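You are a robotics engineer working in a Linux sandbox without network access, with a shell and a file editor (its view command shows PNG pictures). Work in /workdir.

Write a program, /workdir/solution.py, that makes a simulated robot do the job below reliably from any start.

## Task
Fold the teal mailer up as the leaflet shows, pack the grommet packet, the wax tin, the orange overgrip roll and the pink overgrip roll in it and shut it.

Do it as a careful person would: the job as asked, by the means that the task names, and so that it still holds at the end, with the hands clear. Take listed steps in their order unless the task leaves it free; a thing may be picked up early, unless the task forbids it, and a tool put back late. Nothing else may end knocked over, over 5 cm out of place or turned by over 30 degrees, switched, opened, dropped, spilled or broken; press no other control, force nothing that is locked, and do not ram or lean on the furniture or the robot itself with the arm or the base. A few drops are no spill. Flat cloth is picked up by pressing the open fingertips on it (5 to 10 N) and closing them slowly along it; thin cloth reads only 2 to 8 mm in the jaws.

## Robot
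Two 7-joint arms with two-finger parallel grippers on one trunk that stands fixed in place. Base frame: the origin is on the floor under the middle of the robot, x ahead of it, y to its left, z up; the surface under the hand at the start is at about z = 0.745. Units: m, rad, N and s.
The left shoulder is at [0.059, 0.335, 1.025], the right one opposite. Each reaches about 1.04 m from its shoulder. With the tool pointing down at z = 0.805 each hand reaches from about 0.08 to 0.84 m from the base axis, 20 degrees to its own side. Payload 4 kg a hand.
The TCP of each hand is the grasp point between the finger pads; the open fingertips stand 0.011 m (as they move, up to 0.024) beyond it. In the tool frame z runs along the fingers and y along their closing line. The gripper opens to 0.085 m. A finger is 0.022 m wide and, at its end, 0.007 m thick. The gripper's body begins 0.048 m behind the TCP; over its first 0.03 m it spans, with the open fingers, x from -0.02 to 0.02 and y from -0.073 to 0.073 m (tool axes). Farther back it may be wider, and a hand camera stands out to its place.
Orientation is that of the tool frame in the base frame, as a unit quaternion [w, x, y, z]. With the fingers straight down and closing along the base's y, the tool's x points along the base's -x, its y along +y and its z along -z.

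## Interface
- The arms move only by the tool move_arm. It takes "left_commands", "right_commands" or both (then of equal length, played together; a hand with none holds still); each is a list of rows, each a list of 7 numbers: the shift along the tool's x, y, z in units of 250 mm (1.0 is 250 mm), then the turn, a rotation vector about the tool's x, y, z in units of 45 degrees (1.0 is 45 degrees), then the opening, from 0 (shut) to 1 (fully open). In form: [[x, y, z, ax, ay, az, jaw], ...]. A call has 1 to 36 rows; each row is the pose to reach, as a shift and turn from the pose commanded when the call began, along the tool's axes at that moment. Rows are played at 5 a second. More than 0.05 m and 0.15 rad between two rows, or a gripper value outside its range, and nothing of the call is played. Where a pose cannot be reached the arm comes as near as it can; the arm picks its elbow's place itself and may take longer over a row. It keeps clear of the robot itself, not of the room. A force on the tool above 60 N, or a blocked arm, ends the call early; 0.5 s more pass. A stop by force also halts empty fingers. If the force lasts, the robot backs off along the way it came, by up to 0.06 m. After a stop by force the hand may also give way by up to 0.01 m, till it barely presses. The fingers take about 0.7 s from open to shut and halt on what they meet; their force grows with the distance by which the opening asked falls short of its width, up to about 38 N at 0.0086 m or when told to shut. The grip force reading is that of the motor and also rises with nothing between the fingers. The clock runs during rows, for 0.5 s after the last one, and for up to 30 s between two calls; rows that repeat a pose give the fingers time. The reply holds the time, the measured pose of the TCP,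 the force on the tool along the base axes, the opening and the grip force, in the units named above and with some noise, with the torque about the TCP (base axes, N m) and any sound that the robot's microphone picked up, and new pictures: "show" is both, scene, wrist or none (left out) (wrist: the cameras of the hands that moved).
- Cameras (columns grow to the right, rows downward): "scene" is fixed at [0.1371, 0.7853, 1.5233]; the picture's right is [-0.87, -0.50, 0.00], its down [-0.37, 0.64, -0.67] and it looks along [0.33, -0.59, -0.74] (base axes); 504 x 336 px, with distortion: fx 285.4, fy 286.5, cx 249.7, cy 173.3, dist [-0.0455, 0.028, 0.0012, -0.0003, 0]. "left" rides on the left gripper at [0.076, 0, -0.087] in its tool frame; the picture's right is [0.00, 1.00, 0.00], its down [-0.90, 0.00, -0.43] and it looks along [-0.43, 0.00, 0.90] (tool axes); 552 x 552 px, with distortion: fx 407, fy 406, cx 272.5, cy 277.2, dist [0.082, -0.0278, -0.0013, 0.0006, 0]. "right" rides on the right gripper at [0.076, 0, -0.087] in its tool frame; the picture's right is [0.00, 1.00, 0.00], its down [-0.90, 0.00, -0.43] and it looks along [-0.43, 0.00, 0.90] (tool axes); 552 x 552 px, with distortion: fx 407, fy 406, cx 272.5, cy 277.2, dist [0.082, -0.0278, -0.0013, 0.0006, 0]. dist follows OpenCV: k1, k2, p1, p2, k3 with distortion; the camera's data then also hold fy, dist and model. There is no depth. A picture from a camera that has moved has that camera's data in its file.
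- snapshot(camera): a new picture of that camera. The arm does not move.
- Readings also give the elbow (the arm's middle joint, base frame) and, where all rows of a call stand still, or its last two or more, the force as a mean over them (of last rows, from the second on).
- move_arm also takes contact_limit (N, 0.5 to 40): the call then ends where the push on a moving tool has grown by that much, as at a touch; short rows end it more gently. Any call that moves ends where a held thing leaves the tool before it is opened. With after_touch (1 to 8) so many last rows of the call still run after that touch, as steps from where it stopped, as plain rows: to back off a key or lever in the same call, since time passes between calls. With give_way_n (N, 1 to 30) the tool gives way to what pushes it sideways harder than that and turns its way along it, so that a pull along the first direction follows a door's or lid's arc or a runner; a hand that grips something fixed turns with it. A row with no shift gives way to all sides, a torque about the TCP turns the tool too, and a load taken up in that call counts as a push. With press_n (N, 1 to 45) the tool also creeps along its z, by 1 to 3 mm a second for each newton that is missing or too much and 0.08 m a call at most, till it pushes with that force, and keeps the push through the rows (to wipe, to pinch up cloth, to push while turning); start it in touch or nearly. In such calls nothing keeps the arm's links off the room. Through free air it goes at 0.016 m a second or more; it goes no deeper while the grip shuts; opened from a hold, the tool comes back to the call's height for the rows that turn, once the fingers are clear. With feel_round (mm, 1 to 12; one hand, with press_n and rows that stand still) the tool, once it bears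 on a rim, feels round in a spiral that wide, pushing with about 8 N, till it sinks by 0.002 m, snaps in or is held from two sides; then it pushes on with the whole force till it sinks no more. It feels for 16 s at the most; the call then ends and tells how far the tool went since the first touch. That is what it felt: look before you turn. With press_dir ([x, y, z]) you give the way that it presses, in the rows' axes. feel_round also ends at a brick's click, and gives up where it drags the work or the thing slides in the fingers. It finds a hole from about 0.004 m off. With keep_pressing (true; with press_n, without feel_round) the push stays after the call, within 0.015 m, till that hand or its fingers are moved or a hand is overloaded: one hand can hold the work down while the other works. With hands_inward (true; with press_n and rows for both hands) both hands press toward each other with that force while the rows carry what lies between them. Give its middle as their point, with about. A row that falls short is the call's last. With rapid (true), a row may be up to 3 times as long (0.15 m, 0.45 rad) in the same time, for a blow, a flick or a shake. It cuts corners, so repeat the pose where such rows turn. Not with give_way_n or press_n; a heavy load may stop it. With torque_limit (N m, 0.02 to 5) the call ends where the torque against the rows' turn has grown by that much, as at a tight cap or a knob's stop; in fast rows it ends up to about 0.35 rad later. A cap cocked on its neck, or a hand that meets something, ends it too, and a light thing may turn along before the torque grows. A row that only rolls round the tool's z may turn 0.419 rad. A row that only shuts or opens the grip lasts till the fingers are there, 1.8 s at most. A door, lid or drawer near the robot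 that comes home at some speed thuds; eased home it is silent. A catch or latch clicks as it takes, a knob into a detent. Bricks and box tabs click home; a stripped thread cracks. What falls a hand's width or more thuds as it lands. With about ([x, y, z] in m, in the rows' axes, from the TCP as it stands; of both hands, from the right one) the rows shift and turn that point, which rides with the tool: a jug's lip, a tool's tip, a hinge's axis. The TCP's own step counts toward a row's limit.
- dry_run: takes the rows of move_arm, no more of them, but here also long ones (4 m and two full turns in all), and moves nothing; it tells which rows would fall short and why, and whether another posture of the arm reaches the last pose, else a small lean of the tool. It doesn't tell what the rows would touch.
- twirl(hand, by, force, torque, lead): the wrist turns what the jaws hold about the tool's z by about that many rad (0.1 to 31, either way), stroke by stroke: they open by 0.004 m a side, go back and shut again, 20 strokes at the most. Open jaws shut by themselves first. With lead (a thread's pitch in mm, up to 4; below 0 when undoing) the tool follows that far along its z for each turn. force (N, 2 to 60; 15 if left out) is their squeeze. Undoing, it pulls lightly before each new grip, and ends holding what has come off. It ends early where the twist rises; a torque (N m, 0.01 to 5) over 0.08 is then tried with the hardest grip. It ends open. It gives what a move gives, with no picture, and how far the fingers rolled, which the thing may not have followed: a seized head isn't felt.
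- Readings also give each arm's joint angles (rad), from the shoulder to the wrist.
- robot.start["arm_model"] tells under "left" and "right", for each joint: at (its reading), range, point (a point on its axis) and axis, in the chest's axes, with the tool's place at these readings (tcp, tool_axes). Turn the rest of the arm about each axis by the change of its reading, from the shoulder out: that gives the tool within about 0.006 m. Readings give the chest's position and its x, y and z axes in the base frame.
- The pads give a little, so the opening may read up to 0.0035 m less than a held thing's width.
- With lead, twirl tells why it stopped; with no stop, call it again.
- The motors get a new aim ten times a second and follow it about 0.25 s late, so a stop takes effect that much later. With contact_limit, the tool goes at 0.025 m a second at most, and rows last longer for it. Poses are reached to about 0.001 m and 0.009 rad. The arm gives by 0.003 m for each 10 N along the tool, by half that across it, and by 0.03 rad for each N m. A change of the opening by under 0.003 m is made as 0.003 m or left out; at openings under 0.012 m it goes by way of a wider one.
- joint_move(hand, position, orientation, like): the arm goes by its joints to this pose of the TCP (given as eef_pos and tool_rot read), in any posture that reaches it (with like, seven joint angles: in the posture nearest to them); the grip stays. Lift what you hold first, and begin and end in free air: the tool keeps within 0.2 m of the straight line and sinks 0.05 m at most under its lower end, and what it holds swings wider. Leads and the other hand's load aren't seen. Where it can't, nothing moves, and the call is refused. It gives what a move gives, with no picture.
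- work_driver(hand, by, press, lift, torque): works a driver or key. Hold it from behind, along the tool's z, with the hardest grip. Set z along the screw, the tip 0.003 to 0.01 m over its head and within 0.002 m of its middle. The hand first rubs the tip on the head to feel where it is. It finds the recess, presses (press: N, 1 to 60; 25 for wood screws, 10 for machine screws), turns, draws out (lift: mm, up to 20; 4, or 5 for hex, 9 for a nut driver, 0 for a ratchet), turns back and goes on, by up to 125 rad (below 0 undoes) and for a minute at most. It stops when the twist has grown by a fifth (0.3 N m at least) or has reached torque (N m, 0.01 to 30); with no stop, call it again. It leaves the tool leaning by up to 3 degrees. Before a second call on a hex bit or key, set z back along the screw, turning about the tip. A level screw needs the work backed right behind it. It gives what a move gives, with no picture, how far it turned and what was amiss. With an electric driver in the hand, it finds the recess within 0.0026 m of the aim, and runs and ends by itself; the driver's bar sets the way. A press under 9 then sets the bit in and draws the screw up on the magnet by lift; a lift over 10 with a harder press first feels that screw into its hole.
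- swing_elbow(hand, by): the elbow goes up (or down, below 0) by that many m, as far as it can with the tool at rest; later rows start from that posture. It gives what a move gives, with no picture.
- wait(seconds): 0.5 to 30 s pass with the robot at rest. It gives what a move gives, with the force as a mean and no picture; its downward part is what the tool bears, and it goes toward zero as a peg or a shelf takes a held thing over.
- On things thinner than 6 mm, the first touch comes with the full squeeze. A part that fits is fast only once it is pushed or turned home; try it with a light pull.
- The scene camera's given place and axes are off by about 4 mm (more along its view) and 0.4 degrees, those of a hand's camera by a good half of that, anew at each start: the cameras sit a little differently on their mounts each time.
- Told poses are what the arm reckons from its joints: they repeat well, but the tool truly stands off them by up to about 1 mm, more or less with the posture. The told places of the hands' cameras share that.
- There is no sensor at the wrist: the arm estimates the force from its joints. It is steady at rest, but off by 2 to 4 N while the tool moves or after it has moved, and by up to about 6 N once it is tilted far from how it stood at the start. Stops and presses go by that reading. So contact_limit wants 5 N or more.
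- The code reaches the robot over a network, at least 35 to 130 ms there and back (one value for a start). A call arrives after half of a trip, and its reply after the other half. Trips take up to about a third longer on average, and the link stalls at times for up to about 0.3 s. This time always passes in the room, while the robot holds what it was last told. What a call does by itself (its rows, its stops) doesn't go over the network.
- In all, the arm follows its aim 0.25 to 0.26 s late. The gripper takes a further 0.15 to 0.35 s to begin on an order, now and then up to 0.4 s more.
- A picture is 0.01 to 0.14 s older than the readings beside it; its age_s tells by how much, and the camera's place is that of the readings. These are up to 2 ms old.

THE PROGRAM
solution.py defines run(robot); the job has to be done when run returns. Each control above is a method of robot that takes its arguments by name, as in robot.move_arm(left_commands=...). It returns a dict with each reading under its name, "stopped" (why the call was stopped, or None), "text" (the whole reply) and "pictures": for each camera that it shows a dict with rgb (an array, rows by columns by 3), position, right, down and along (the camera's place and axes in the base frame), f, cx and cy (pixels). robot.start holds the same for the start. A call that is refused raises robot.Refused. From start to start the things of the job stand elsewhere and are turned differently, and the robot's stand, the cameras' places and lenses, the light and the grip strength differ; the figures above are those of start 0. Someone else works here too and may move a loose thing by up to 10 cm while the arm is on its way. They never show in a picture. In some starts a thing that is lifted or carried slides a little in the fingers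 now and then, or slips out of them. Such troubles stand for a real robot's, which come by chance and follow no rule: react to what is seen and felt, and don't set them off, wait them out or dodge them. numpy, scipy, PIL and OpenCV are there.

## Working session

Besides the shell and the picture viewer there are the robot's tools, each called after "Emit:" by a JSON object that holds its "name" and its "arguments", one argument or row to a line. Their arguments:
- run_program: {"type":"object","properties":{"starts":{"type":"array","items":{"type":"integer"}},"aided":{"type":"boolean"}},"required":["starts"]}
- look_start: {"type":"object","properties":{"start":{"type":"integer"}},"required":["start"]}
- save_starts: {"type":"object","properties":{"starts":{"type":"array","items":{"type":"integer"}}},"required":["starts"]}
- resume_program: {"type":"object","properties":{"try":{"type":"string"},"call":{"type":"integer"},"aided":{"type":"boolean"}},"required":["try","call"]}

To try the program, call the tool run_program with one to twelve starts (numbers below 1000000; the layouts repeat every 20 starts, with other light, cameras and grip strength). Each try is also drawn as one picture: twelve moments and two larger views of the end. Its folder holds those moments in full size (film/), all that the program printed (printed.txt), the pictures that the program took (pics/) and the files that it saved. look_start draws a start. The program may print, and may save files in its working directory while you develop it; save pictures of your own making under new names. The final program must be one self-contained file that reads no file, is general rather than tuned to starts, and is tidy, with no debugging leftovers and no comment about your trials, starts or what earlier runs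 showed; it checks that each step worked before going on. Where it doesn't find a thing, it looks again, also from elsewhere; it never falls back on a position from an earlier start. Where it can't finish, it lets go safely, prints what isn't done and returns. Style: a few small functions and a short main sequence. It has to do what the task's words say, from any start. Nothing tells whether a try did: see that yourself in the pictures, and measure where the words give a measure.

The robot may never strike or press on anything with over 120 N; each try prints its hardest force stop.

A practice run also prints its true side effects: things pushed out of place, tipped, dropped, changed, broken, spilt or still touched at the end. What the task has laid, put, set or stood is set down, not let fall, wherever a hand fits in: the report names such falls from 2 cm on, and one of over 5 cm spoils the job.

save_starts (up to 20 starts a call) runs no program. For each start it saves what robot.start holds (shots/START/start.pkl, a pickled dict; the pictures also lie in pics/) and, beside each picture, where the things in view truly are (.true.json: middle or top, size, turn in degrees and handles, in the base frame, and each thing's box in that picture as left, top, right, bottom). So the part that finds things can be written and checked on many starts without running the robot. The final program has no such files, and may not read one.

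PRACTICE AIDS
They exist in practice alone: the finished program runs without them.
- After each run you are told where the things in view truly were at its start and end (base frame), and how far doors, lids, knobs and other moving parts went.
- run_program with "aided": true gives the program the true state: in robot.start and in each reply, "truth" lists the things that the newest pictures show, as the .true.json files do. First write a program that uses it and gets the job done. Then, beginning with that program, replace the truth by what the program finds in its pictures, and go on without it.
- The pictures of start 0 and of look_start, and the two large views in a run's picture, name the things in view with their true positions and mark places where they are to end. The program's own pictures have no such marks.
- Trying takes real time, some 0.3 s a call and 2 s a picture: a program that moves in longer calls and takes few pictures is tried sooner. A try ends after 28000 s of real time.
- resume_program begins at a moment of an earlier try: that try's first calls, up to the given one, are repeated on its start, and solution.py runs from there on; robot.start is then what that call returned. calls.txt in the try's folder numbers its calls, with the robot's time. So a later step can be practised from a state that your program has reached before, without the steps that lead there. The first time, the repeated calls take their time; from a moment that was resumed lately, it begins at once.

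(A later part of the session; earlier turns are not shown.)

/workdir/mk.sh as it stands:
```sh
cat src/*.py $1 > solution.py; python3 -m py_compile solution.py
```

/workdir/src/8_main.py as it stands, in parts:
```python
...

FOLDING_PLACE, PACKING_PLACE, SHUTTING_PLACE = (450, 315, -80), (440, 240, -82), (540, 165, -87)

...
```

```bash
cd /workdir && sed -i 's/= (450, 315, -80), /= (446, 308, -81), /' src/8_main.py && sh mk.sh && python3 fake.py k all 0 7 17 2>&1 | cut -c1-200 | grep -v "maxy -0...@[0-9]*$" | head -30; sh mk.sh dev.py; echo "MAXSET=6" >> solution.py
```

```text
The mailer is folded, packed and shut.
layout 0 (0.356, 0.292, -71.0) 283 calls 2282 rows
   pick_uporan rj4 0.18@977
   put_inoran rj4 0.20@1010
   pick_uppink rj4 0.17@977
   put_inpink rj4 0.19@1010
   fold_lid lj4 0.06@1081
The mailer is folded, packed and shut.
layout 7 (0.459, 0.258, -84.0) 283 calls 2229 rows
   fold_lid lj4 0.06@1081
The mailer is folded, packed and shut.
layout 17 (0.366, 0.119, -108.0) 283 calls 2286 rows
   survey rj4 0.12@541
   look maxy -0.83@567, rj7 0.00@567
   fold_front rj7 0.11@730
   fold_ears1 rj7 0.07@759
   roll_side1 rerr -248.22@903, rj7 0.00@903
   drag(440, 240, -82) rj7 0.15@717
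   findgrom rj7 0.15@933
   findwax  rj7 0.15@933
   pick_upwax  rerr -201.95@976, rj7 0.00@969
   put_inwax  rerr -199.34@1010, rj7 0.00@1010
   findoran rj7 0.15@933
   pick_uporan rj7 0.00@977
   put_inoran rj7 0.00@1010
   findpink rj7 0.15@933
   pick_uppink rj4 0.13@976, rj7 0.09@969
   put_inpink rj4 0.14@1010
   drag(540, 165, -87) rj7 0.01@717
   fold_lid lj4 0.06@1081, rj6 0.01@1084, rj7 0.05@1072
```

```bash
cd /workdir && for s in 0 10 13 17; do grep -E '^   joints' runs/054_start$s/log.txt | awk 'NR==1||NR==4||NR==9||NR==12||NR==18' | cut -c1-200; echo; done
```

```text
   joints [-2.628, 0.574, -2.243, 2.093, -0.003, 1.227, 2.628] [-0.1429, 0.427, 1.381] [0.234, 0.478, -1.009, 1.527, 0.279, 0.89, 2.208] [0.2449, -0.2951, 1.4008]
   joints [-1.752, 0.836, -1.943, 1.826, 0.44, 1.3, 2.215] [-0.0089, 0.631, 1.3109] [0.295, 0.627, -1.016, 1.33, 0.49, 0.977, 2.009] [0.2938, -0.2682, 1.369]
   joints [-1.709, 0.892, -1.983, 1.826, 0.508, 1.325, 2.121] [0.001, 0.6491, 1.2942] [0.241, 0.71, -1.183, 1.309, 0.651, 1.038, 1.927] [0.3241, -0.275, 1.3479]
   joints [-1.59, 0.846, -2.065, 1.927, 0.555, 1.213, 1.82] [0.0389, 0.6411, 1.308] [0.024, 0.656, -1.196, 1.4, 0.485, 1.009, 2.187] [0.3121, -0.3327, 1.362]

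   joints [-1.843, 0.503, -2.03, 2.007, 0.07, 1.058, 2.358] [-0.0069, 0.517, 1.3961] [-0.305, 0.318, -1.297, 1.782, 0.216, 0.808, 2.143] [0.177, -0.3772, 1.4257]
   joints [-1.744, 0.848, -1.951, 1.824, 0.452, 1.311, 2.196] [-0.007, 0.6349, 1.308] [0.244, 0.691, -1.175, 1.33, 0.644, 1.026, 1.909] [0.318, -0.2751, 1.3529]
   joints [-1.682, 0.901, -1.981, 1.813, 0.531, 1.33, 2.091] [0.0099, 0.6528, 1.2909] [0.264, 0.7, -1.105, 1.272, 0.572, 1.03, 2.019] [0.3201, -0.2689, 1.3499]
   joints [-1.607, 1.016, -2.08, 1.813, 0.653, 1.414, 1.937] [0.0318, 0.6841, 1.2519] [0.258, 0.747, -1.173, 1.236, 0.646, 1.079, 2.004] [0.335, -0.267, 1.338]

   joints [-1.878, 0.468, -1.677, 1.848, -0.023, 1.335, 3.011] [-0.008, 0.501, 1.4029] [0.585, 0.237, -0.745, 1.712, 0.424, 0.815, 1.403] [0.1429, -0.2839, 1.4351]
   joints [-1.808, 0.747, -1.868, 1.829, 0.333, 1.251, 2.344] [-0.0189, 0.5998, 1.3379] [0.377, 0.559, -0.82, 1.333, 0.312, 0.939, 2.129] [0.2659, -0.256, 1.384]
   joints [-1.742, 0.845, -1.937, 1.817, 0.449, 1.306, 2.208] [-0.0071, 0.634, 1.3078] [0.295, 0.641, -1.031, 1.312, 0.506, 0.991, 2.009] [0.2991, -0.266, 1.3652]
   joints [-1.497, 1.014, -2.201, 1.937, 0.66, 1.379, 1.731] [0.07, 0.685, 1.2521] [0.108, 0.442, -0.983, 1.56, 0.272, 0.862, 2.152] [0.235, -0.3189, 1.408]
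   joints [-1.059, 1.016, -2.002, 1.714, 0.82, 1.375, 1.686] [0.2211, 0.646, 1.251] [-0.216, 0.915, -1.696, 1.494, 0.995, 1.232, 1.772] [0.3791, -0.4132, 1.2871]

   joints [-1.677, 0.284, -1.703, 1.908, -0.218, 1.216, 2.981] [0.0361, 0.44, 1.4299] [-0.166, -0.182, -1.07, 1.981, -0.169, 0.763, 1.941] [-0.0219, -0.325, 1.438]
   joints [-1.819, 0.714, -1.84, 1.824, 0.297, 1.244, 2.391] [-0.0191, 0.589, 1.3471] [0.33, 0.592, -0.927, 1.332, 0.405, 0.955, 2.066] [0.2811, -0.2631, 1.377]
   joints [-1.749, 0.827, -1.93, 1.824, 0.436, 1.286, 2.211] [-0.0078, 0.6282, 1.3141] [0.255, 0.688, -1.133, 1.307, 0.602, 1.023, 1.965] [0.3171, -0.2719, 1.353]
   joints [-1.503, 1.002, -2.192, 1.934, 0.653, 1.375, 1.74] [0.0679, 0.6819, 1.256] [0.063, 0.475, -1.075, 1.562, 0.356, 0.873, 2.087] [0.247, -0.3271, 1.4019]
   joints [-1.07, 1.011, -1.997, 1.71, 0.81, 1.372, 1.709] [0.217, 0.6472, 1.2533] [-0.208, 0.906, -1.689, 1.496, 0.995, 1.232, 1.754] [0.378, -0.4097, 1.289]
```

Emit:
{"name": "run_program", "arguments": {
  "starts": [0,1,2,3,4,5,6,8],
  "aided": true
}}

```text
start 0: the program ran to its end; ended at 799 s after 483 calls; force stops 0; side effects: none; picture: runs/058_start0/film.png
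truly, at the start (base frame, m): teal mailer middle [0.356, 0.292, 0.746], turned -71.0 degrees; grommet packet middle [0.403, -0.127, 0.765], turned -50.0 degrees; teal mailer inside top [0.36, 0.293, 0.748], turned -71.0 degrees; wax tin middle [0.453, -0.195, 0.764], turned -54.0 degrees; orange overgrip roll middle [0.322, -0.187, 0.767], turned -54.0 degrees; pink overgrip roll middle [0.372, -0.254, 0.767], turned -34.0 degrees; order board middle [0.389, -0.19, 0.749], turned -54.0 degrees; teal mailer right outer wall middle [0.4, 0.164, 0.746], turned to 0.0 degrees (shut 90.0, open 0.0); teal mailer right wall top middle [0.411, 0.131, 0.746], turned to 0.0 degrees (shut 90.0, open 0.0); teal mailer right back ear middle [0.49, 0.2, 0.746], turned to 0.0 degrees (shut 90.0, open 0.0); teal mailer right inner wall middle [0.422, 0.098, 0.746], turned to 0.0 degrees (shut 90.0, open 0.0); teal mailer right front ear middle [0.307, 0.137, 0.746], turned to -0.0 degrees (shut 90.0, open 0.0); teal mailer back wall middle [0.449, 0.323, 0.746], turned to -0.0 degrees (shut 90.0, open 0.0); teal mailer right lid wing middle [0.579, 0.246, 0.746], turned to 0.0 degrees (shut 90.0, open 0.0); teal mailer front wall middle [0.264, 0.26, 0.746], turned to 0.0 degrees (shut 90.0, open 0.0); teal mailer lid middle [0.54, 0.355, 0.746], turned to 0.0 degrees (shut 90.0, open 0.0)
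truly, at the end (base frame, m): teal mailer middle [0.548, 0.162, 0.746], turned -85.0 degrees; teal mailer right wall top middle [0.556, 0.063, 0.809], turned to 91.0 degrees (shut 90.0, open 0.0); teal mailer left wall top middle [0.54, 0.262, 0.81], turned to 89.2 degrees (shut 90.0, open 0.0); teal mailer right front ear middle [0.519, 0.06, 0.777], turned to 89.6 degrees (shut 90.0, open 0.0); teal mailer right lid wing middle [0.555, 0.07, 0.784], turned to 89.0 degrees (shut 90.0, open 0.0); teal mailer left lid wing middle [0.541, 0.255, 0.784], turned to 87.9 degrees (shut 90.0, open 0.0); teal mailer left front ear middle [0.503, 0.259, 0.777], turned to 89.6 degrees (shut 90.0, open 0.0); teal mailer right outer wall middle [0.556, 0.059, 0.778], turned to 89.6 degrees (shut 90.0, open 0.0); teal mailer lid middle [0.549, 0.162, 0.807], turned to 91.5 degrees (shut 90.0, open 0.0); teal mailer right inner wall middle [0.555, 0.066, 0.778], turned to 88.3 degrees (shut 90.0, open 0.0); teal mailer left outer wall middle [0.54, 0.266, 0.778], turned to 89.6 degrees (shut 90.0, open 0.0); teal mailer left inner wall middle [0.54, 0.259, 0.779], turned to 91.2 degrees (shut 90.0, open 0.0); teal mailer front wall middle [0.481, 0.157, 0.778], turned to 89.2 degrees (shut 90.0, open 0.0); teal mailer tuck flap middle [0.484, 0.157, 0.777], turned to 88.1 degrees (shut 90.0, open 0.0); teal mailer back wall middle [0.614, 0.168, 0.778], turned to 90.6 degrees (shut 90.0, open 0.0); mailer leaflet middle [0.798, 0.293, 0.878], turned -91.0 degrees
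truly, parts that move: teal mailer right outer wall turns from 90 (shut) to 0 (open) degrees: 0 at the start, 0 to 90.4 on the way, 89.6 at the end; teal mailer right wall top turns from 90 (shut) to 0 (open) degrees: 0 at the start, 0 to 99.3 on the way, 91 at the end; teal mailer right back ear turns from 90 (shut) to 0 (open) degrees: 0 at the start, -1.2 to 153.6 on the way, 89.6 at the end; teal mailer right inner wall turns from 90 (shut) to 0 (open) degrees: 0 at the start, 0 to 105.1 on the way, 88.3 at the end; teal mailer right front ear turns from 90 (shut) to 0 (open) degrees: -0 at the start, -0.9 to 153.9 on the way, 89.6 at the end; teal mailer back wall turns from 90 (shut) to 0 (open) degrees: -0 at the start, -0.1 to 94.7 on the way, 90.6 at the end; teal mailer right lid wing turns from 90 (shut) to 0 (open) degrees: 0 at the start, -0.2 to 90.7 on the way, 89 at the end; teal mailer front wall turns from 90 (shut) to 0 (open) degrees: 0 at the start, 0 to 90.8 on the way, 89.2 at the end
Setback in 'pack': stopped in row 8 (right hand): the held thing left the tool; the commanded pose is now the measured one.
The mailer is folded, packed and shut.

start 1: the program ran to its end; ended at 707 s after 408 calls; force stops 1, the hardest at 62 N; side effects: none; picture: runs/058_start1/film.png
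truly, at the start (base frame, m): teal mailer middle [0.409, 0.299, 0.746], turned -81.0 degrees; grommet packet middle [0.509, -0.232, 0.765], turned 163.0 degrees; teal mailer inside top [0.413, 0.299, 0.748], turned -81.0 degrees; wax tin middle [0.431, -0.201, 0.764], turned 159.0 degrees; orange overgrip roll middle [0.545, -0.139, 0.767], turned 159.0 degrees; pink overgrip roll middle [0.467, -0.108, 0.767], turned 179.0 degrees; teal mailer right back ear middle [0.526, 0.186, 0.746], turned to 0.0 degrees (shut 90.0, open 0.0); teal mailer right outer wall middle [0.431, 0.165, 0.746], turned to 0.0 degrees (shut 90.0, open 0.0); teal mailer back wall middle [0.506, 0.315, 0.746], turned to -0.0 degrees (shut 90.0, open 0.0); teal mailer right wall top middle [0.437, 0.131, 0.746], turned to 0.0 degrees (shut 90.0, open 0.0); order board middle [0.487, -0.172, 0.749], turned 159.0 degrees; teal mailer right lid wing middle [0.621, 0.216, 0.746], turned to 0.0 degrees (shut 90.0, open 0.0); teal mailer right inner wall middle [0.442, 0.097, 0.746], turned to 0.0 degrees (shut 90.0, open 0.0); teal mailer lid middle [0.601, 0.33, 0.746], turned to 0.0 degrees (shut 90.0, open 0.0); teal mailer right front ear middle [0.335, 0.155, 0.746], turned to -0.0 degrees (shut 90.0, open 0.0); teal mailer front wall middle [0.313, 0.283, 0.746], turned to 0.0 degrees (shut 90.0, open 0.0)
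truly, at the end (base frame, m): teal mailer middle [0.448, 0.304, 0.746], turned -80.0 degrees; teal mailer inside top [0.452, 0.305, 0.748], turned -80.0 degrees; wax tin middle [0.431, -0.201, 0.764], turned 159.0 degrees; pink overgrip roll middle [0.467, -0.108, 0.767], turned 179.0 degrees; teal mailer left inner wall middle [0.424, 0.432, 0.829], turned to 59.8 degrees (shut 90.0, open 0.0); teal mailer left wall top middle [0.422, 0.446, 0.799], turned to 8.6 degrees (shut 90.0, open 0.0); teal mailer right front ear middle [0.416, 0.183, 0.784], turned to 62.9 degrees (shut 90.0, open 0.0); teal mailer right lid wing middle [0.599, 0.215, 0.858], turned to -0.0 degrees (shut 90.0, open 0.0); teal mailer left lid wing middle [0.555, 0.442, 0.859], turned to 3.9 degrees (shut 90.0, open 0.0); teal mailer left front ear middle [0.379, 0.399, 0.785], turned to 79.4 degrees (shut 90.0, open 0.0); teal mailer tuck flap middle [0.623, 0.337, 0.937], turned to 0.1 degrees (shut 90.0, open 0.0); teal mailer right inner wall middle [0.484, 0.11, 0.777], turned to 16.5 degrees (shut 90.0, open 0.0); teal mailer right back ear middle [0.522, 0.211, 0.787], turned to 79.1 degrees (shut 90.0, open 0.0); teal mailer left outer wall middle [0.425, 0.425, 0.772], turned to 52.3 degrees (shut 90.0, open 0.0); teal mailer left back ear middle [0.484, 0.417, 0.788], turned to 81.2 degrees (shut 90.0, open 0.0); teal mailer lid middle [0.577, 0.328, 0.857], turned to -0.1 degrees (shut 90.0, open 0.0)
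truly, parts that move: teal mailer right back ear turns from 90 (shut) to 0 (open) degrees: 0 at the start, -1.3 to 155.5 on the way, 79.1 at the end; teal mailer right outer wall turns from 90 (shut) to 0 (open) degrees: 0 at the start, 0 to 89.7 on the way, 11.3 at the end; teal mailer back wall turns from 90 (shut) to 0 (open) degrees: -0 at the start, -0 to 95.8 on the way, 59.7 at the end; teal mailer right wall top turns from 90 (shut) to 0 (open) degrees: 0 at the start, -0.1 to 15.2 on the way, 2.9 at the end; teal mailer right lid wing turns from 90 (shut) to 0 (open) degrees: 0 at the start, 0 to 0.3 on the way, -0 at the end; teal mailer right inner wall turns from 90 (shut) to 0 (open) degrees: 0 at the start, -0.1 to 35.7 on the way, 16.5 at the end; teal mailer lid turns from 90 (shut) to 0 (open) degrees: 0 at the start, -1.2 to 6.9 on the way, -0.1 at the end; teal mailer right front ear turns from 90 (shut) to 0 (open) degrees: -0 at the start, -0.9 to 154.3 on the way, 62.9 at the end
Setback in 'roll_side': the inner wall does not go down.
Setback in 'roll_side': the fingers missed the ears.
Setback in 'roll_side': stopped in row 4 (left hand): the held thing left the tool; the commanded pose is now the measured one.
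Setback in 'roll_side': stopped in row 20 (left hand): the force on the tool passed its limit at 62 N (the readings are from after the stop); the commanded pose is now the measured one.
Setback in 'roll_side': the fingers missed the ears.

start 2: the program ran to its end; ended at 623 s after 374 calls; force stops 0; side effects: none; picture: runs/058_start2/film.png
truly, at the start (base frame, m): teal mailer middle [0.363, 0.178, 0.746], turned -99.0 degrees; grommet packet middle [0.522, -0.2, 0.765], turned -177.0 degrees; teal mailer inside top [0.367, 0.177, 0.748], turned -99.0 degrees; wax tin middle [0.438, -0.198, 0.764], turned 179.0 degrees; orange overgrip roll middle [0.524, -0.1, 0.767], turned 179.0 degrees; pink overgrip roll middle [0.44, -0.098, 0.767], turned -161.0 degrees; teal mailer left back ear middle [0.478, 0.291, 0.746], turned to 0.0 degrees (shut 90.0, open 0.0); teal mailer back wall middle [0.46, 0.163, 0.746], turned to -0.0 degrees (shut 90.0, open 0.0); teal mailer left lid wing middle [0.574, 0.262, 0.746], turned to 0.0 degrees (shut 90.0, open 0.0); teal mailer lid middle [0.556, 0.148, 0.746], turned to 0.0 degrees (shut 90.0, open 0.0); teal mailer left outer wall middle [0.384, 0.311, 0.746], turned to 0.0 degrees (shut 90.0, open 0.0); teal mailer left wall top middle [0.389, 0.345, 0.746], turned to 0.0 degrees (shut 90.0, open 0.0); order board middle [0.481, -0.151, 0.749], turned 179.0 degrees; teal mailer left inner wall middle [0.394, 0.379, 0.746], turned to 0.0 degrees (shut 90.0, open 0.0); teal mailer tuck flap middle [0.647, 0.134, 0.746], turned to -0.0 degrees (shut 90.0, open 0.0); teal mailer right lid wing middle [0.54, 0.034, 0.746], turned to 0.0 degrees (shut 90.0, open 0.0)
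truly, at the end (base frame, m): teal mailer middle [0.446, 0.308, 0.746], turned -80.0 degrees; teal mailer inside top [0.45, 0.309, 0.748], turned -80.0 degrees; orange overgrip roll middle [0.524, -0.1, 0.767], turned 179.0 degrees; pink overgrip roll middle [0.44, -0.098, 0.767], turned -161.0 degrees; teal mailer left inner wall middle [0.423, 0.44, 0.832], turned to 52.8 degrees (shut 90.0, open 0.0); teal mailer right inner wall middle [0.475, 0.135, 0.815], turned to 16.2 degrees (shut 90.0, open 0.0); teal mailer left wall top middle [0.422, 0.449, 0.8], turned to 4.0 degrees (shut 90.0, open 0.0); teal mailer left lid wing middle [0.555, 0.443, 0.86], turned to 4.4 degrees (shut 90.0, open 0.0); teal mailer right front ear middle [0.413, 0.194, 0.785], turned to 75.1 degrees (shut 90.0, open 0.0); teal mailer right lid wing middle [0.594, 0.216, 0.859], turned to 0.0 degrees (shut 90.0, open 0.0); teal mailer right wall top middle [0.471, 0.154, 0.787], turned to 2.9 degrees (shut 90.0, open 0.0); teal mailer left front ear middle [0.379, 0.404, 0.785], turned to 78.7 degrees (shut 90.0, open 0.0); teal mailer tuck flap middle [0.62, 0.337, 0.938], turned to 0.1 degrees (shut 90.0, open 0.0); teal mailer right back ear middle [0.518, 0.214, 0.787], turned to 80.7 degrees (shut 90.0, open 0.0); teal mailer left outer wall middle [0.425, 0.429, 0.772], turned to 53.2 degrees (shut 90.0, open 0.0); teal mailer left back ear middle [0.484, 0.42, 0.788], turned to 81.9 degrees (shut 90.0, open 0.0)
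truly, parts that move: teal mailer left back ear turns from 90 (shut) to 0 (open) degrees: 0 at the start, -1.2 to 155.9 on the way, 81.9 at the end; teal mailer back wall turns from 90 (shut) to 0 (open) degrees: -0 at the start, -0.1 to 93.4 on the way, 59.9 at the end; teal mailer left lid wing turns from 90 (shut) to 0 (open) degrees: 0 at the start, -3 to 79 on the way, 4.4 at the end; teal mailer lid turns from 90 (shut) to 0 (open) degrees: 0 at the start, -1.3 to 4.3 on the way, 0 at the end; teal mailer left outer wall turns from 90 (shut) to 0 (open) degrees: 0 at the start, 0 to 95.9 on the way, 53.2 at the end; teal mailer left wall top turns from 90 (shut) to 0 (open) degrees: 0 at the start, -1.3 to 16 on the way, 4 at the end; teal mailer left inner wall turns from 90 (shut) to 0 (open) degrees: 0 at the start, 0 to 90.9 on the way, 52.8 at the end; teal mailer tuck flap turns from 90 (shut) to 0 (open) degrees: -0 at the start, -0 to 0.1 on the way, 0.1 at the end
Setback in 'roll_side': stopped in row 6 (left hand): the held thing left the tool; the commanded pose is now the measured one.
Setback in 'roll_side': stopped in row 3 (left hand): the held thing left the tool; the commanded pose is now the measured one.
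Setback in 'roll_side': stopped in row 4 (left hand): the held thing left the tool; the commanded pose is now the measured one.
Setback in 'roll_side': stopped in row 3 (left hand): the held thing left the tool; the commanded pose is now the measured one.
Setback in 'roll_side': stopped in row 3 (left hand): the held thing left the tool; the commanded pose is now the measured one.

start 3: the program ran to its end; ended at 626 s after 366 calls; force stops 0; side effects: none; picture: runs/058_start3/film.png
truly, at the start (base frame, m): teal mailer middle [0.358, 0.216, 0.746], turned -75.0 degrees; grommet packet middle [0.345, -0.217, 0.765], turned 75.0 degrees; teal mailer inside top [0.362, 0.217, 0.748], turned -75.0 degrees; wax tin middle [0.373, -0.138, 0.764], turned 71.0 degrees; orange overgrip roll middle [0.439, -0.25, 0.767], turned 71.0 degrees; pink overgrip roll middle [0.467, -0.171, 0.767], turned 91.0 degrees; order board middle [0.404, -0.193, 0.749], turned 71.0 degrees; red scrap tray middle [0.491, -0.425, 0.759], turned -90.0 degrees; teal mailer right lid wing middle [0.577, 0.153, 0.746], turned to 0.0 degrees (shut 90.0, open 0.0); teal mailer right back ear middle [0.484, 0.115, 0.746], turned to 0.0 degrees (shut 90.0, open 0.0); teal mailer back wall middle [0.453, 0.241, 0.746], turned to -0.0 degrees (shut 90.0, open 0.0); teal mailer lid middle [0.546, 0.265, 0.746], turned to 0.0 degrees (shut 90.0, open 0.0); teal mailer right outer wall middle [0.392, 0.085, 0.746], turned to 0.0 degrees (shut 90.0, open 0.0); teal mailer tuck flap middle [0.636, 0.288, 0.746], turned to -0.0 degrees (shut 90.0, open 0.0); teal mailer right wall top middle [0.401, 0.052, 0.746], turned to 0.0 degrees (shut 90.0, open 0.0); teal mailer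 left lid wing middle [0.519, 0.377, 0.746], turned to 0.0 degrees (shut 90.0, open 0.0)
truly, at the end (base frame, m): teal mailer middle [0.452, 0.3, 0.746], turned -78.0 degrees; grommet packet middle [0.345, -0.217, 0.765], turned 75.0 degrees; teal mailer inside top [0.456, 0.301, 0.748], turned -78.0 degrees; orange overgrip roll middle [0.439, -0.25, 0.767], turned 71.0 degrees; pink overgrip roll middle [0.467, -0.171, 0.767], turned 91.0 degrees; teal mailer left inner wall middle [0.425, 0.432, 0.832], turned to 52.4 degrees (shut 90.0, open 0.0); teal mailer right inner wall middle [0.487, 0.129, 0.816], turned to 14.6 degrees (shut 90.0, open 0.0); teal mailer left wall top middle [0.423, 0.44, 0.8], turned to 3.3 degrees (shut 90.0, open 0.0); teal mailer right lid wing middle [0.603, 0.213, 0.859], turned to -0.1 degrees (shut 90.0, open 0.0); teal mailer right front ear middle [0.423, 0.185, 0.786], turned to 75.2 degrees (shut 90.0, open 0.0); teal mailer left lid wing middle [0.557, 0.44, 0.859], turned to -2.8 degrees (shut 90.0, open 0.0); teal mailer right wall top middle [0.483, 0.148, 0.788], turned to 2.4 degrees (shut 90.0, open 0.0); teal mailer left front ear middle [0.38, 0.393, 0.786], turned to 79.3 degrees (shut 90.0, open 0.0); teal mailer tuck flap middle [0.624, 0.336, 0.938], turned to 0.1 degrees (shut 90.0, open 0.0); teal mailer right back ear middle [0.527, 0.209, 0.787], turned to 81.3 degrees (shut 90.0, open 0.0); teal mailer left outer wall middle [0.427, 0.42, 0.772], turned to 53.3 degrees (shut 90.0, open 0.0)
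truly, parts that move: teal mailer right lid wing turns from 90 (shut) to 0 (open) degrees: 0 at the start, -0.1 to 0.3 on the way, -0.1 at the end; teal mailer right back ear turns from 90 (shut) to 0 (open) degrees: 0 at the start, -1.2 to 155.1 on the way, 81.3 at the end; teal mailer back wall turns from 90 (shut) to 0 (open) degrees: -0 at the start, -0.1 to 94.6 on the way, 61.2 at the end; teal mailer lid turns from 90 (shut) to 0 (open) degrees: 0 at the start, -0.8 to 4.9 on the way, 0.7 at the end; teal mailer right outer wall turns from 90 (shut) to 0 (open) degrees: 0 at the start, 0 to 89.2 on the way, 38.9 at the end; teal mailer tuck flap turns from 90 (shut) to 0 (open) degrees: -0 at the start, -0 to 0.2 on the way, 0.1 at the end; teal mailer right wall top turns from 90 (shut) to 0 (open) degrees: 0 at the start, 0 to 15.2 on the way, 2.4 at the end; teal mailer left lid wing turns from 90 (shut) to 0 (open) degrees: 0 at the start, -3.9 to 78.8 on the way, -2.8 at the end
Setback in 'roll_side': stopped in row 6 (left hand): the held thing left the tool; the commanded pose is now the measured one.
Setback in 'roll_side': stopped in row 3 (left hand): the held thing left the tool; the commanded pose is now the measured one.
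Setback in 'roll_side': stopped in row 3 (left hand): the held thing left the tool; the commanded pose is now the measured one.
Setback in 'roll_side': stopped in row 5 (left hand): the held thing left the tool; the commanded pose is now the measured one.
Setback in 'roll_side': stopped in row 5 (left hand): the held thing left the tool; the commanded pose is now the measured one.

start 4: the program ran to its end; ended at 884 s after 548 calls; force stops 0; side effects: none; picture: runs/058_start4/film.png
truly, at the start (base frame, m): teal mailer middle [0.362, 0.25, 0.746], turned -81.0 degrees; grommet packet middle [0.311, -0.186, 0.765], turned -4.0 degrees; teal mailer inside top [0.366, 0.251, 0.748], turned -81.0 degrees; wax tin middle [0.394, -0.198, 0.764], turned -8.0 degrees; orange overgrip roll middle [0.297, -0.285, 0.767], turned -8.0 degrees; pink overgrip roll middle [0.38, -0.297, 0.767], turned 12.0 degrees; teal mailer right back ear middle [0.479, 0.138, 0.746], turned to 0.0 degrees (shut 90.0, open 0.0); teal mailer right lid wing middle [0.575, 0.168, 0.746], turned to 0.0 degrees (shut 90.0, open 0.0); teal mailer back wall middle [0.459, 0.266, 0.746], turned to -0.0 degrees (shut 90.0, open 0.0); teal mailer right outer wall middle [0.384, 0.117, 0.746], turned to 0.0 degrees (shut 90.0, open 0.0); teal mailer lid middle [0.554, 0.282, 0.746], turned to 0.0 degrees (shut 90.0, open 0.0); teal mailer right wall top middle [0.39, 0.083, 0.746], turned to 0.0 degrees (shut 90.0, open 0.0); teal mailer right inner wall middle [0.395, 0.049, 0.746], turned to 0.0 degrees (shut 90.0, open 0.0); teal mailer tuck flap middle [0.646, 0.297, 0.746], turned to -0.0 degrees (shut 90.0, open 0.0); red scrap tray middle [0.491, -0.475, 0.759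], turned -90.0 degrees; order board middle [0.345, -0.239, 0.749], turned -8.0 degrees
truly, at the end (base frame, m): teal mailer middle [0.439, 0.239, 0.746], turned -82.0 degrees; grommet packet middle [0.418, 0.271, 0.759], turned 98.0 degrees; teal mailer inside top [0.443, 0.24, 0.748], turned -82.0 degrees; wax tin middle [0.473, 0.215, 0.758], turned 101.0 degrees; orange overgrip roll middle [0.419, 0.207, 0.761], turned 84.0 degrees; pink overgrip roll middle [0.383, -0.286, 0.767], turned 20.0 degrees; teal mailer tuck flap middle [0.505, 0.249, 0.967], turned to 0.1 degrees (shut 90.0, open 0.0); teal mailer right lid wing middle [0.521, 0.134, 0.876], turned to -0.3 degrees (shut 90.0, open 0.0); teal mailer left lid wing middle [0.489, 0.363, 0.876], turned to -3.6 degrees (shut 90.0, open 0.0); teal mailer lid middle [0.505, 0.249, 0.874], turned to -0.9 degrees (shut 90.0, open 0.0); teal mailer right wall top middle [0.453, 0.14, 0.81], turned to 90.3 degrees (shut 90.0, open 0.0); teal mailer left wall top middle [0.425, 0.338, 0.81], turned to 87.5 degrees (shut 90.0, open 0.0); teal mailer right outer wall middle [0.454, 0.137, 0.778], turned to 89.6 degrees (shut 90.0, open 0.0); teal mailer right inner wall middle [0.453, 0.144, 0.778], turned to 89.0 degrees (shut 90.0, open 0.0); teal mailer left front ear middle [0.389, 0.333, 0.776], turned to 89.6 degrees (shut 90.0, open 0.0); teal mailer left outer wall middle [0.424, 0.342, 0.778], turned to 89.6 degrees (shut 90.0, open 0.0)
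truly, parts that move: teal mailer right back ear turns from 90 (shut) to 0 (open) degrees: 0 at the start, -1.2 to 154.4 on the way, 89.6 at the end; teal mailer right lid wing turns from 90 (shut) to 0 (open) degrees: 0 at the start, -0.3 to 0.3 on the way, -0.3 at the end; teal mailer back wall turns from 90 (shut) to 0 (open) degrees: -0 at the start, -0.1 to 94.4 on the way, 90.6 at the end; teal mailer right outer wall turns from 90 (shut) to 0 (open) degrees: 0 at the start, 0 to 91.2 on the way, 89.6 at the end; teal mailer lid turns from 90 (shut) to 0 (open) degrees: 0 at the start, -2.4 to 3.9 on the way, -0.9 at the end; teal mailer right wall top turns from 90 (shut) to 0 (open) degrees: 0 at the start, -1.4 to 99.1 on the way, 90.3 at the end; teal mailer right inner wall turns from 90 (shut) to 0 (open) degrees: 0 at the start, 0 to 107 on the way, 89 at the end; teal mailer tuck flap turns from 90 (shut) to 0 (open) degrees: -0 at the start, -0 to 0.2 on the way, 0.1 at the end
Setback in 'roll_side': stopped in row 4 (right hand): the held thing left the tool; the commanded pose is now the measured one.
Setback in 'roll_side': stopped in row 4 (right hand): the held thing left the tool; the commanded pose is now the measured one.
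Setback in 'roll_side': stopped in row 4 (right hand): the held thing left the tool; the commanded pose is now the measured one.
Setback in 'pack': the fingers missed the wax tin.
Setback in 'pack': stopped in row 13 (right hand): the held thing left the tool; the commanded pose is now the measured one.
Setback in 'pack': stopped in row 6 (right hand): the held thing left the tool; the commanded pose is now the measured one.

start 5: the program ran to its end; ended at 579 s after 341 calls; force stops 0; side effects: none; picture: runs/058_start5/film.png
truly, at the start (base frame, m): teal mailer middle [0.362, 0.158, 0.746], turned -78.0 degrees; grommet packet middle [0.454, -0.179, 0.765], turned -18.0 degrees; teal mailer inside top [0.366, 0.159, 0.748], turned -78.0 degrees; wax tin middle [0.531, -0.21, 0.764], turned -22.0 degrees; orange overgrip roll middle [0.416, -0.271, 0.767], turned -22.0 degrees; pink overgrip roll middle [0.494, -0.303, 0.767], turned -2.0 degrees; teal mailer right lid wing middle [0.578, 0.086, 0.746], turned to 0.0 degrees (shut 90.0, open 0.0); teal mailer right back ear middle [0.483, 0.051, 0.746], turned to 0.0 degrees (shut 90.0, open 0.0); teal mailer lid middle [0.552, 0.199, 0.746], turned to 0.0 degrees (shut 90.0, open 0.0); teal mailer back wall middle [0.458, 0.179, 0.746], turned to -0.0 degrees (shut 90.0, open 0.0); teal mailer tuck flap middle [0.643, 0.218, 0.746], turned to -0.0 degrees (shut 90.0, open 0.0); teal mailer right outer wall middle [0.39, 0.026, 0.746], turned to 0.0 degrees (shut 90.0, open 0.0); teal mailer right wall top middle [0.397, -0.008, 0.746], turned to 0.0 degrees (shut 90.0, open 0.0); teal mailer left lid wing middle [0.529, 0.312, 0.746], turned to 0.0 degrees (shut 90.0, open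 0.0); teal mailer right inner wall middle [0.404, -0.041, 0.746], turned to 0.0 degrees (shut 90.0, open 0.0); order board middle [0.474, -0.239, 0.749], turned -22.0 degrees
truly, at the end (base frame, m): teal mailer middle [0.445, 0.308, 0.746], turned -80.0 degrees; teal mailer inside top [0.449, 0.308, 0.748], turned -80.0 degrees; pink overgrip roll middle [0.494, -0.303, 0.767], turned -2.0 degrees; teal mailer left inner wall middle [0.424, 0.434, 0.828], turned to 47.9 degrees (shut 90.0, open 0.0); teal mailer right inner wall middle [0.475, 0.131, 0.811], turned to 16.3 degrees (shut 90.0, open 0.0); teal mailer left wall top middle [0.421, 0.45, 0.799], turned to 24.3 degrees (shut 90.0, open 0.0); teal mailer right front ear middle [0.413, 0.194, 0.785], turned to 76.8 degrees (shut 90.0, open 0.0); teal mailer left lid wing middle [0.555, 0.443, 0.859], turned to 4.3 degrees (shut 90.0, open 0.0); teal mailer right lid wing middle [0.595, 0.216, 0.858], turned to -0.2 degrees (shut 90.0, open 0.0); teal mailer left front ear middle [0.378, 0.403, 0.785], turned to 78.8 degrees (shut 90.0, open 0.0); teal mailer right wall top middle [0.472, 0.152, 0.784], turned to 3.2 degrees (shut 90.0, open 0.0); teal mailer tuck flap middle [0.62, 0.337, 0.937], turned to 0.1 degrees (shut 90.0, open 0.0); teal mailer right back ear middle [0.519, 0.212, 0.787], turned to 78.1 degrees (shut 90.0, open 0.0); teal mailer left outer wall middle [0.425, 0.429, 0.771], turned to 50.5 degrees (shut 90.0, open 0.0); teal mailer left back ear middle [0.484, 0.421, 0.788], turned to 79.2 degrees (shut 90.0, open 0.0); teal mailer right outer wall middle [0.467, 0.18, 0.764], turned to 34.3 degrees (shut 90.0, open 0.0)
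truly, parts that move: teal mailer right lid wing turns from 90 (shut) to 0 (open) degrees: 0 at the start, -0.2 to 0.3 on the way, -0.2 at the end; teal mailer right back ear turns from 90 (shut) to 0 (open) degrees: 0 at the start, -1.2 to 155 on the way, 78.1 at the end; teal mailer lid turns from 90 (shut) to 0 (open) degrees: 0 at the start, -0.7 to 7 on the way, 0.8 at the end; teal mailer back wall turns from 90 (shut) to 0 (open) degrees: -0 at the start, -0.1 to 93.8 on the way, 59.2 at the end; teal mailer tuck flap turns from 90 (shut) to 0 (open) degrees: -0 at the start, -0 to 0.2 on the way, 0.1 at the end; teal mailer right outer wall turns from 90 (shut) to 0 (open) degrees: 0 at the start, 0 to 90.5 on the way, 34.3 at the end; teal mailer right wall top turns from 90 (shut) to 0 (open) degrees: 0 at the start, 0 to 16.1 on the way, 3.2 at the end; teal mailer left lid wing turns from 90 (shut) to 0 (open) degrees: 0 at the start, -3.3 to 78.9 on the way, 4.3 at the end
Setback in 'roll_side': stopped in row 4 (right hand): the held thing left the tool; the commanded pose is now the measured one.
Setback in 'roll_side': stopped in row 20 (left hand): the held thing left the tool; the commanded pose is now the measured one.
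Setback in 'roll_side': stopped in row 3 (left hand): the held thing left the tool; the commanded pose is now the measured one.
Setback in 'roll_side': stopped in row 4 (left hand): the held thing left the tool; the commanded pose is now the measured one.
Setback in 'roll_side': stopped in row 3 (left hand): the held thing left the tool; the commanded pose is now the measured one.

start 6: the program ran to its end; ended at 641 s after 344 calls; force stops 3, the hardest at 64 N; side effects: none; picture: runs/058_start6/film.png
truly, at the start (base frame, m): teal mailer middle [0.414, 0.23, 0.746], turned -68.0 degrees; grommet packet middle [0.429, -0.111, 0.765], turned -58.0 degrees; teal mailer inside top [0.418, 0.231, 0.748], turned -68.0 degrees; wax tin middle [0.469, -0.185, 0.764], turned -62.0 degrees; orange overgrip roll middle [0.341, -0.158, 0.767], turned -62.0 degrees; pink overgrip roll middle [0.381, -0.232, 0.767], turned -42.0 degrees; teal mailer back wall middle [0.505, 0.266, 0.746], turned to -0.0 degrees (shut 90.0, open 0.0); teal mailer right back ear middle [0.552, 0.145, 0.746], turned to 0.0 degrees (shut 90.0, open 0.0); teal mailer right outer wall middle [0.464, 0.104, 0.746], turned to 0.0 degrees (shut 90.0, open 0.0); teal mailer lid middle [0.594, 0.302, 0.746], turned to 0.0 degrees (shut 90.0, open 0.0); teal mailer right lid wing middle [0.639, 0.195, 0.746], turned to 0.0 degrees (shut 90.0, open 0.0); teal mailer right wall top middle [0.477, 0.072, 0.746], turned to 0.0 degrees (shut 90.0, open 0.0); teal mailer right inner wall middle [0.489, 0.04, 0.746], turned to 0.0 degrees (shut 90.0, open 0.0); teal mailer front wall middle [0.323, 0.194, 0.746], turned to 0.0 degrees (shut 90.0, open 0.0); teal mailer left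 back ear middle [0.456, 0.386, 0.746], turned to 0.0 degrees (shut 90.0, open 0.0); teal mailer right front ear middle [0.372, 0.073, 0.746], turned to -0.0 degrees (shut 90.0, open 0.0)
truly, at the end (base frame, m): teal mailer middle [0.452, 0.297, 0.746], turned -79.0 degrees; grommet packet middle [0.429, -0.111, 0.765], turned -58.0 degrees; teal mailer inside top [0.456, 0.298, 0.748], turned -79.0 degrees; wax tin middle [0.469, -0.185, 0.764], turned -62.0 degrees; teal mailer left inner wall middle [0.427, 0.422, 0.833], turned to 53.0 degrees (shut 90.0, open 0.0); teal mailer left wall top middle [0.425, 0.435, 0.802], turned to 7.7 degrees (shut 90.0, open 0.0); teal mailer right lid wing middle [0.602, 0.209, 0.86], turned to -0.3 degrees (shut 90.0, open 0.0); teal mailer right front ear middle [0.424, 0.178, 0.785], turned to 69.2 degrees (shut 90.0, open 0.0); teal mailer left lid wing middle [0.557, 0.436, 0.859], turned to -2.5 degrees (shut 90.0, open 0.0); teal mailer left front ear middle [0.382, 0.391, 0.785], turned to 78.7 degrees (shut 90.0, open 0.0); teal mailer tuck flap middle [0.623, 0.332, 0.939], turned to 0.1 degrees (shut 90.0, open 0.0); teal mailer right inner wall middle [0.491, 0.105, 0.782], turned to 15.9 degrees (shut 90.0, open 0.0); teal mailer right back ear middle [0.527, 0.205, 0.787], turned to 80.2 degrees (shut 90.0, open 0.0); teal mailer left outer wall middle [0.428, 0.416, 0.773], turned to 55.8 degrees (shut 90.0, open 0.0); teal mailer left back ear middle [0.486, 0.409, 0.787], turned to 82.9 degrees (shut 90.0, open 0.0); teal mailer lid middle [0.578, 0.322, 0.858], turned to -1.2 degrees (shut 90.0, open 0.0)
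truly, parts that move: teal mailer back wall turns from 90 (shut) to 0 (open) degrees: -0 at the start, -0 to 94 on the way, 61.6 at the end; teal mailer right back ear turns from 90 (shut) to 0 (open) degrees: 0 at the start, -1.3 to 154.8 on the way, 80.2 at the end; teal mailer right outer wall turns from 90 (shut) to 0 (open) degrees: 0 at the start, 0 to 89.9 on the way, 14 at the end; teal mailer lid turns from 90 (shut) to 0 (open) degrees: 0 at the start, -1.2 to 3.5 on the way, -1.2 at the end; teal mailer right lid wing turns from 90 (shut) to 0 (open) degrees: 0 at the start, -0.3 to 0.2 on the way, -0.3 at the end; teal mailer right wall top turns from 90 (shut) to 0 (open) degrees: 0 at the start, 0 to 17.3 on the way, 4.8 at the end; teal mailer right inner wall turns from 90 (shut) to 0 (open) degrees: 0 at the start, 0 to 34.7 on the way, 15.9 at the end; teal mailer front wall turns from 90 (shut) to 0 (open) degrees: 0 at the start, 0 to 83.7 on the way, 68.5 at the end
Setback in 'roll_side': the inner wall does not go down.
Setback in 'roll_side': the fingers missed the ears.
Setback in 'roll_side': stopped in row 20 (left hand): the force on the tool passed its limit at 64 N (the readings are from after the stop); the commanded pose is now the measured one.
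Setback in 'roll_side': stopped in row 3 (left hand): the held thing left the tool; the commanded pose is now the measured one.
Setback in 'roll_side': stopped in row 20 (left hand): the force on the tool passed its limit at 63 N (the readings are from after the stop); the commanded pose is now the measured one.

start 8: the program ran to its end; ended at 808 s after 472 calls; force stops 0; side effects: none; picture: runs/058_start8/film.png
truly, at the start (base frame, m): teal mailer middle [0.361, 0.313, 0.746], turned -85.0 degrees; grommet packet middle [0.426, -0.178, 0.765], turned -134.0 degrees; teal mailer inside top [0.365, 0.313, 0.748], turned -85.0 degrees; wax tin middle [0.363, -0.234, 0.764], turned -138.0 degrees; orange overgrip roll middle [0.359, -0.104, 0.767], turned -138.0 degrees; pink overgrip roll middle [0.296, -0.16, 0.767], turned -118.0 degrees; order board middle [0.362, -0.17, 0.749], turned -138.0 degrees; teal mailer back wall middle [0.459, 0.321, 0.746], turned to -0.0 degrees (shut 90.0, open 0.0); red scrap tray middle [0.491, -0.425, 0.759], turned -90.0 degrees; teal mailer right back ear middle [0.468, 0.191, 0.746], turned to 0.0 degrees (shut 90.0, open 0.0); teal mailer lid middle [0.555, 0.329, 0.746], turned to 0.0 degrees (shut 90.0, open 0.0); teal mailer right lid wing middle [0.566, 0.214, 0.746], turned to 0.0 degrees (shut 90.0, open 0.0); teal mailer right outer wall middle [0.372, 0.178, 0.746], turned to 0.0 degrees (shut 90.0, open 0.0); teal mailer right wall top middle [0.375, 0.143, 0.746], turned to 0.0 degrees (shut 90.0, open 0.0); teal mailer left back ear middle [0.446, 0.45, 0.746], turned to 0.0 degrees (shut 90.0, open 0.0); teal mailer left lid wing middle [0.547, 0.444, 0.746], turned to 0.0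 degrees (shut 90.0, open 0.0)
truly, at the end (base frame, m): teal mailer middle [0.547, 0.162, 0.746], turned -85.0 degrees; teal mailer right wall top middle [0.555, 0.063, 0.809], turned to 91.3 degrees (shut 90.0, open 0.0); teal mailer left wall top middle [0.539, 0.262, 0.809], turned to 93.6 degrees (shut 90.0, open 0.0); teal mailer right front ear middle [0.519, 0.06, 0.777], turned to 89.6 degrees (shut 90.0, open 0.0); teal mailer right lid wing middle [0.555, 0.07, 0.784], turned to 89.0 degrees (shut 90.0, open 0.0); teal mailer left lid wing middle [0.54, 0.255, 0.784], turned to 87.9 degrees (shut 90.0, open 0.0); teal mailer left front ear middle [0.502, 0.259, 0.777], turned to 89.6 degrees (shut 90.0, open 0.0); teal mailer right outer wall middle [0.556, 0.059, 0.778], turned to 89.6 degrees (shut 90.0, open 0.0); teal mailer lid middle [0.548, 0.162, 0.807], turned to 91.5 degrees (shut 90.0, open 0.0); teal mailer right inner wall middle [0.555, 0.066, 0.778], turned to 88.0 degrees (shut 90.0, open 0.0); teal mailer left outer wall middle [0.539, 0.266, 0.778], turned to 89.6 degrees (shut 90.0, open 0.0); teal mailer left inner wall middle [0.539, 0.259, 0.778], turned to 86.8 degrees (shut 90.0, open 0.0); teal mailer front wall middle [0.481, 0.157, 0.778], turned to 89.3 degrees (shut 90.0, open 0.0); teal mailer tuck flap middle [0.484, 0.157, 0.777], turned to 88.0 degrees (shut 90.0, open 0.0); teal mailer back wall middle [0.613, 0.168, 0.778], turned to 90.5 degrees (shut 90.0, open 0.0); order board middle [0.362, -0.17, 0.749], turned -138.0 degrees
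truly, parts that move: teal mailer back wall turns from 90 (shut) to 0 (open) degrees: -0 at the start, -0.1 to 93.8 on the way, 90.5 at the end; teal mailer right back ear turns from 90 (shut) to 0 (open) degrees: 0 at the start, -1.2 to 154.3 on the way, 89.6 at the end; teal mailer lid turns from 90 (shut) to 0 (open) degrees: 0 at the start, -2.8 to 91.5 on the way, 91.5 at the end; teal mailer right lid wing turns from 90 (shut) to 0 (open) degrees: 0 at the start, -0.2 to 90.8 on the way, 89 at the end; teal mailer right outer wall turns from 90 (shut) to 0 (open) degrees: 0 at the start, 0 to 90.4 on the way, 89.6 at the end; teal mailer right wall top turns from 90 (shut) to 0 (open) degrees: 0 at the start, 0 to 98.7 on the way, 91.3 at the end; teal mailer left back ear turns from 90 (shut) to 0 (open) degrees: 0 at the start, -0.7 to 156.4 on the way, 89.6 at the end; teal mailer left lid wing turns from 90 (shut) to 0 (open) degrees: 0 at the start, -2.3 to 90.5 on the way, 87.9 at the end
The mailer is folded, packed and shut.
```

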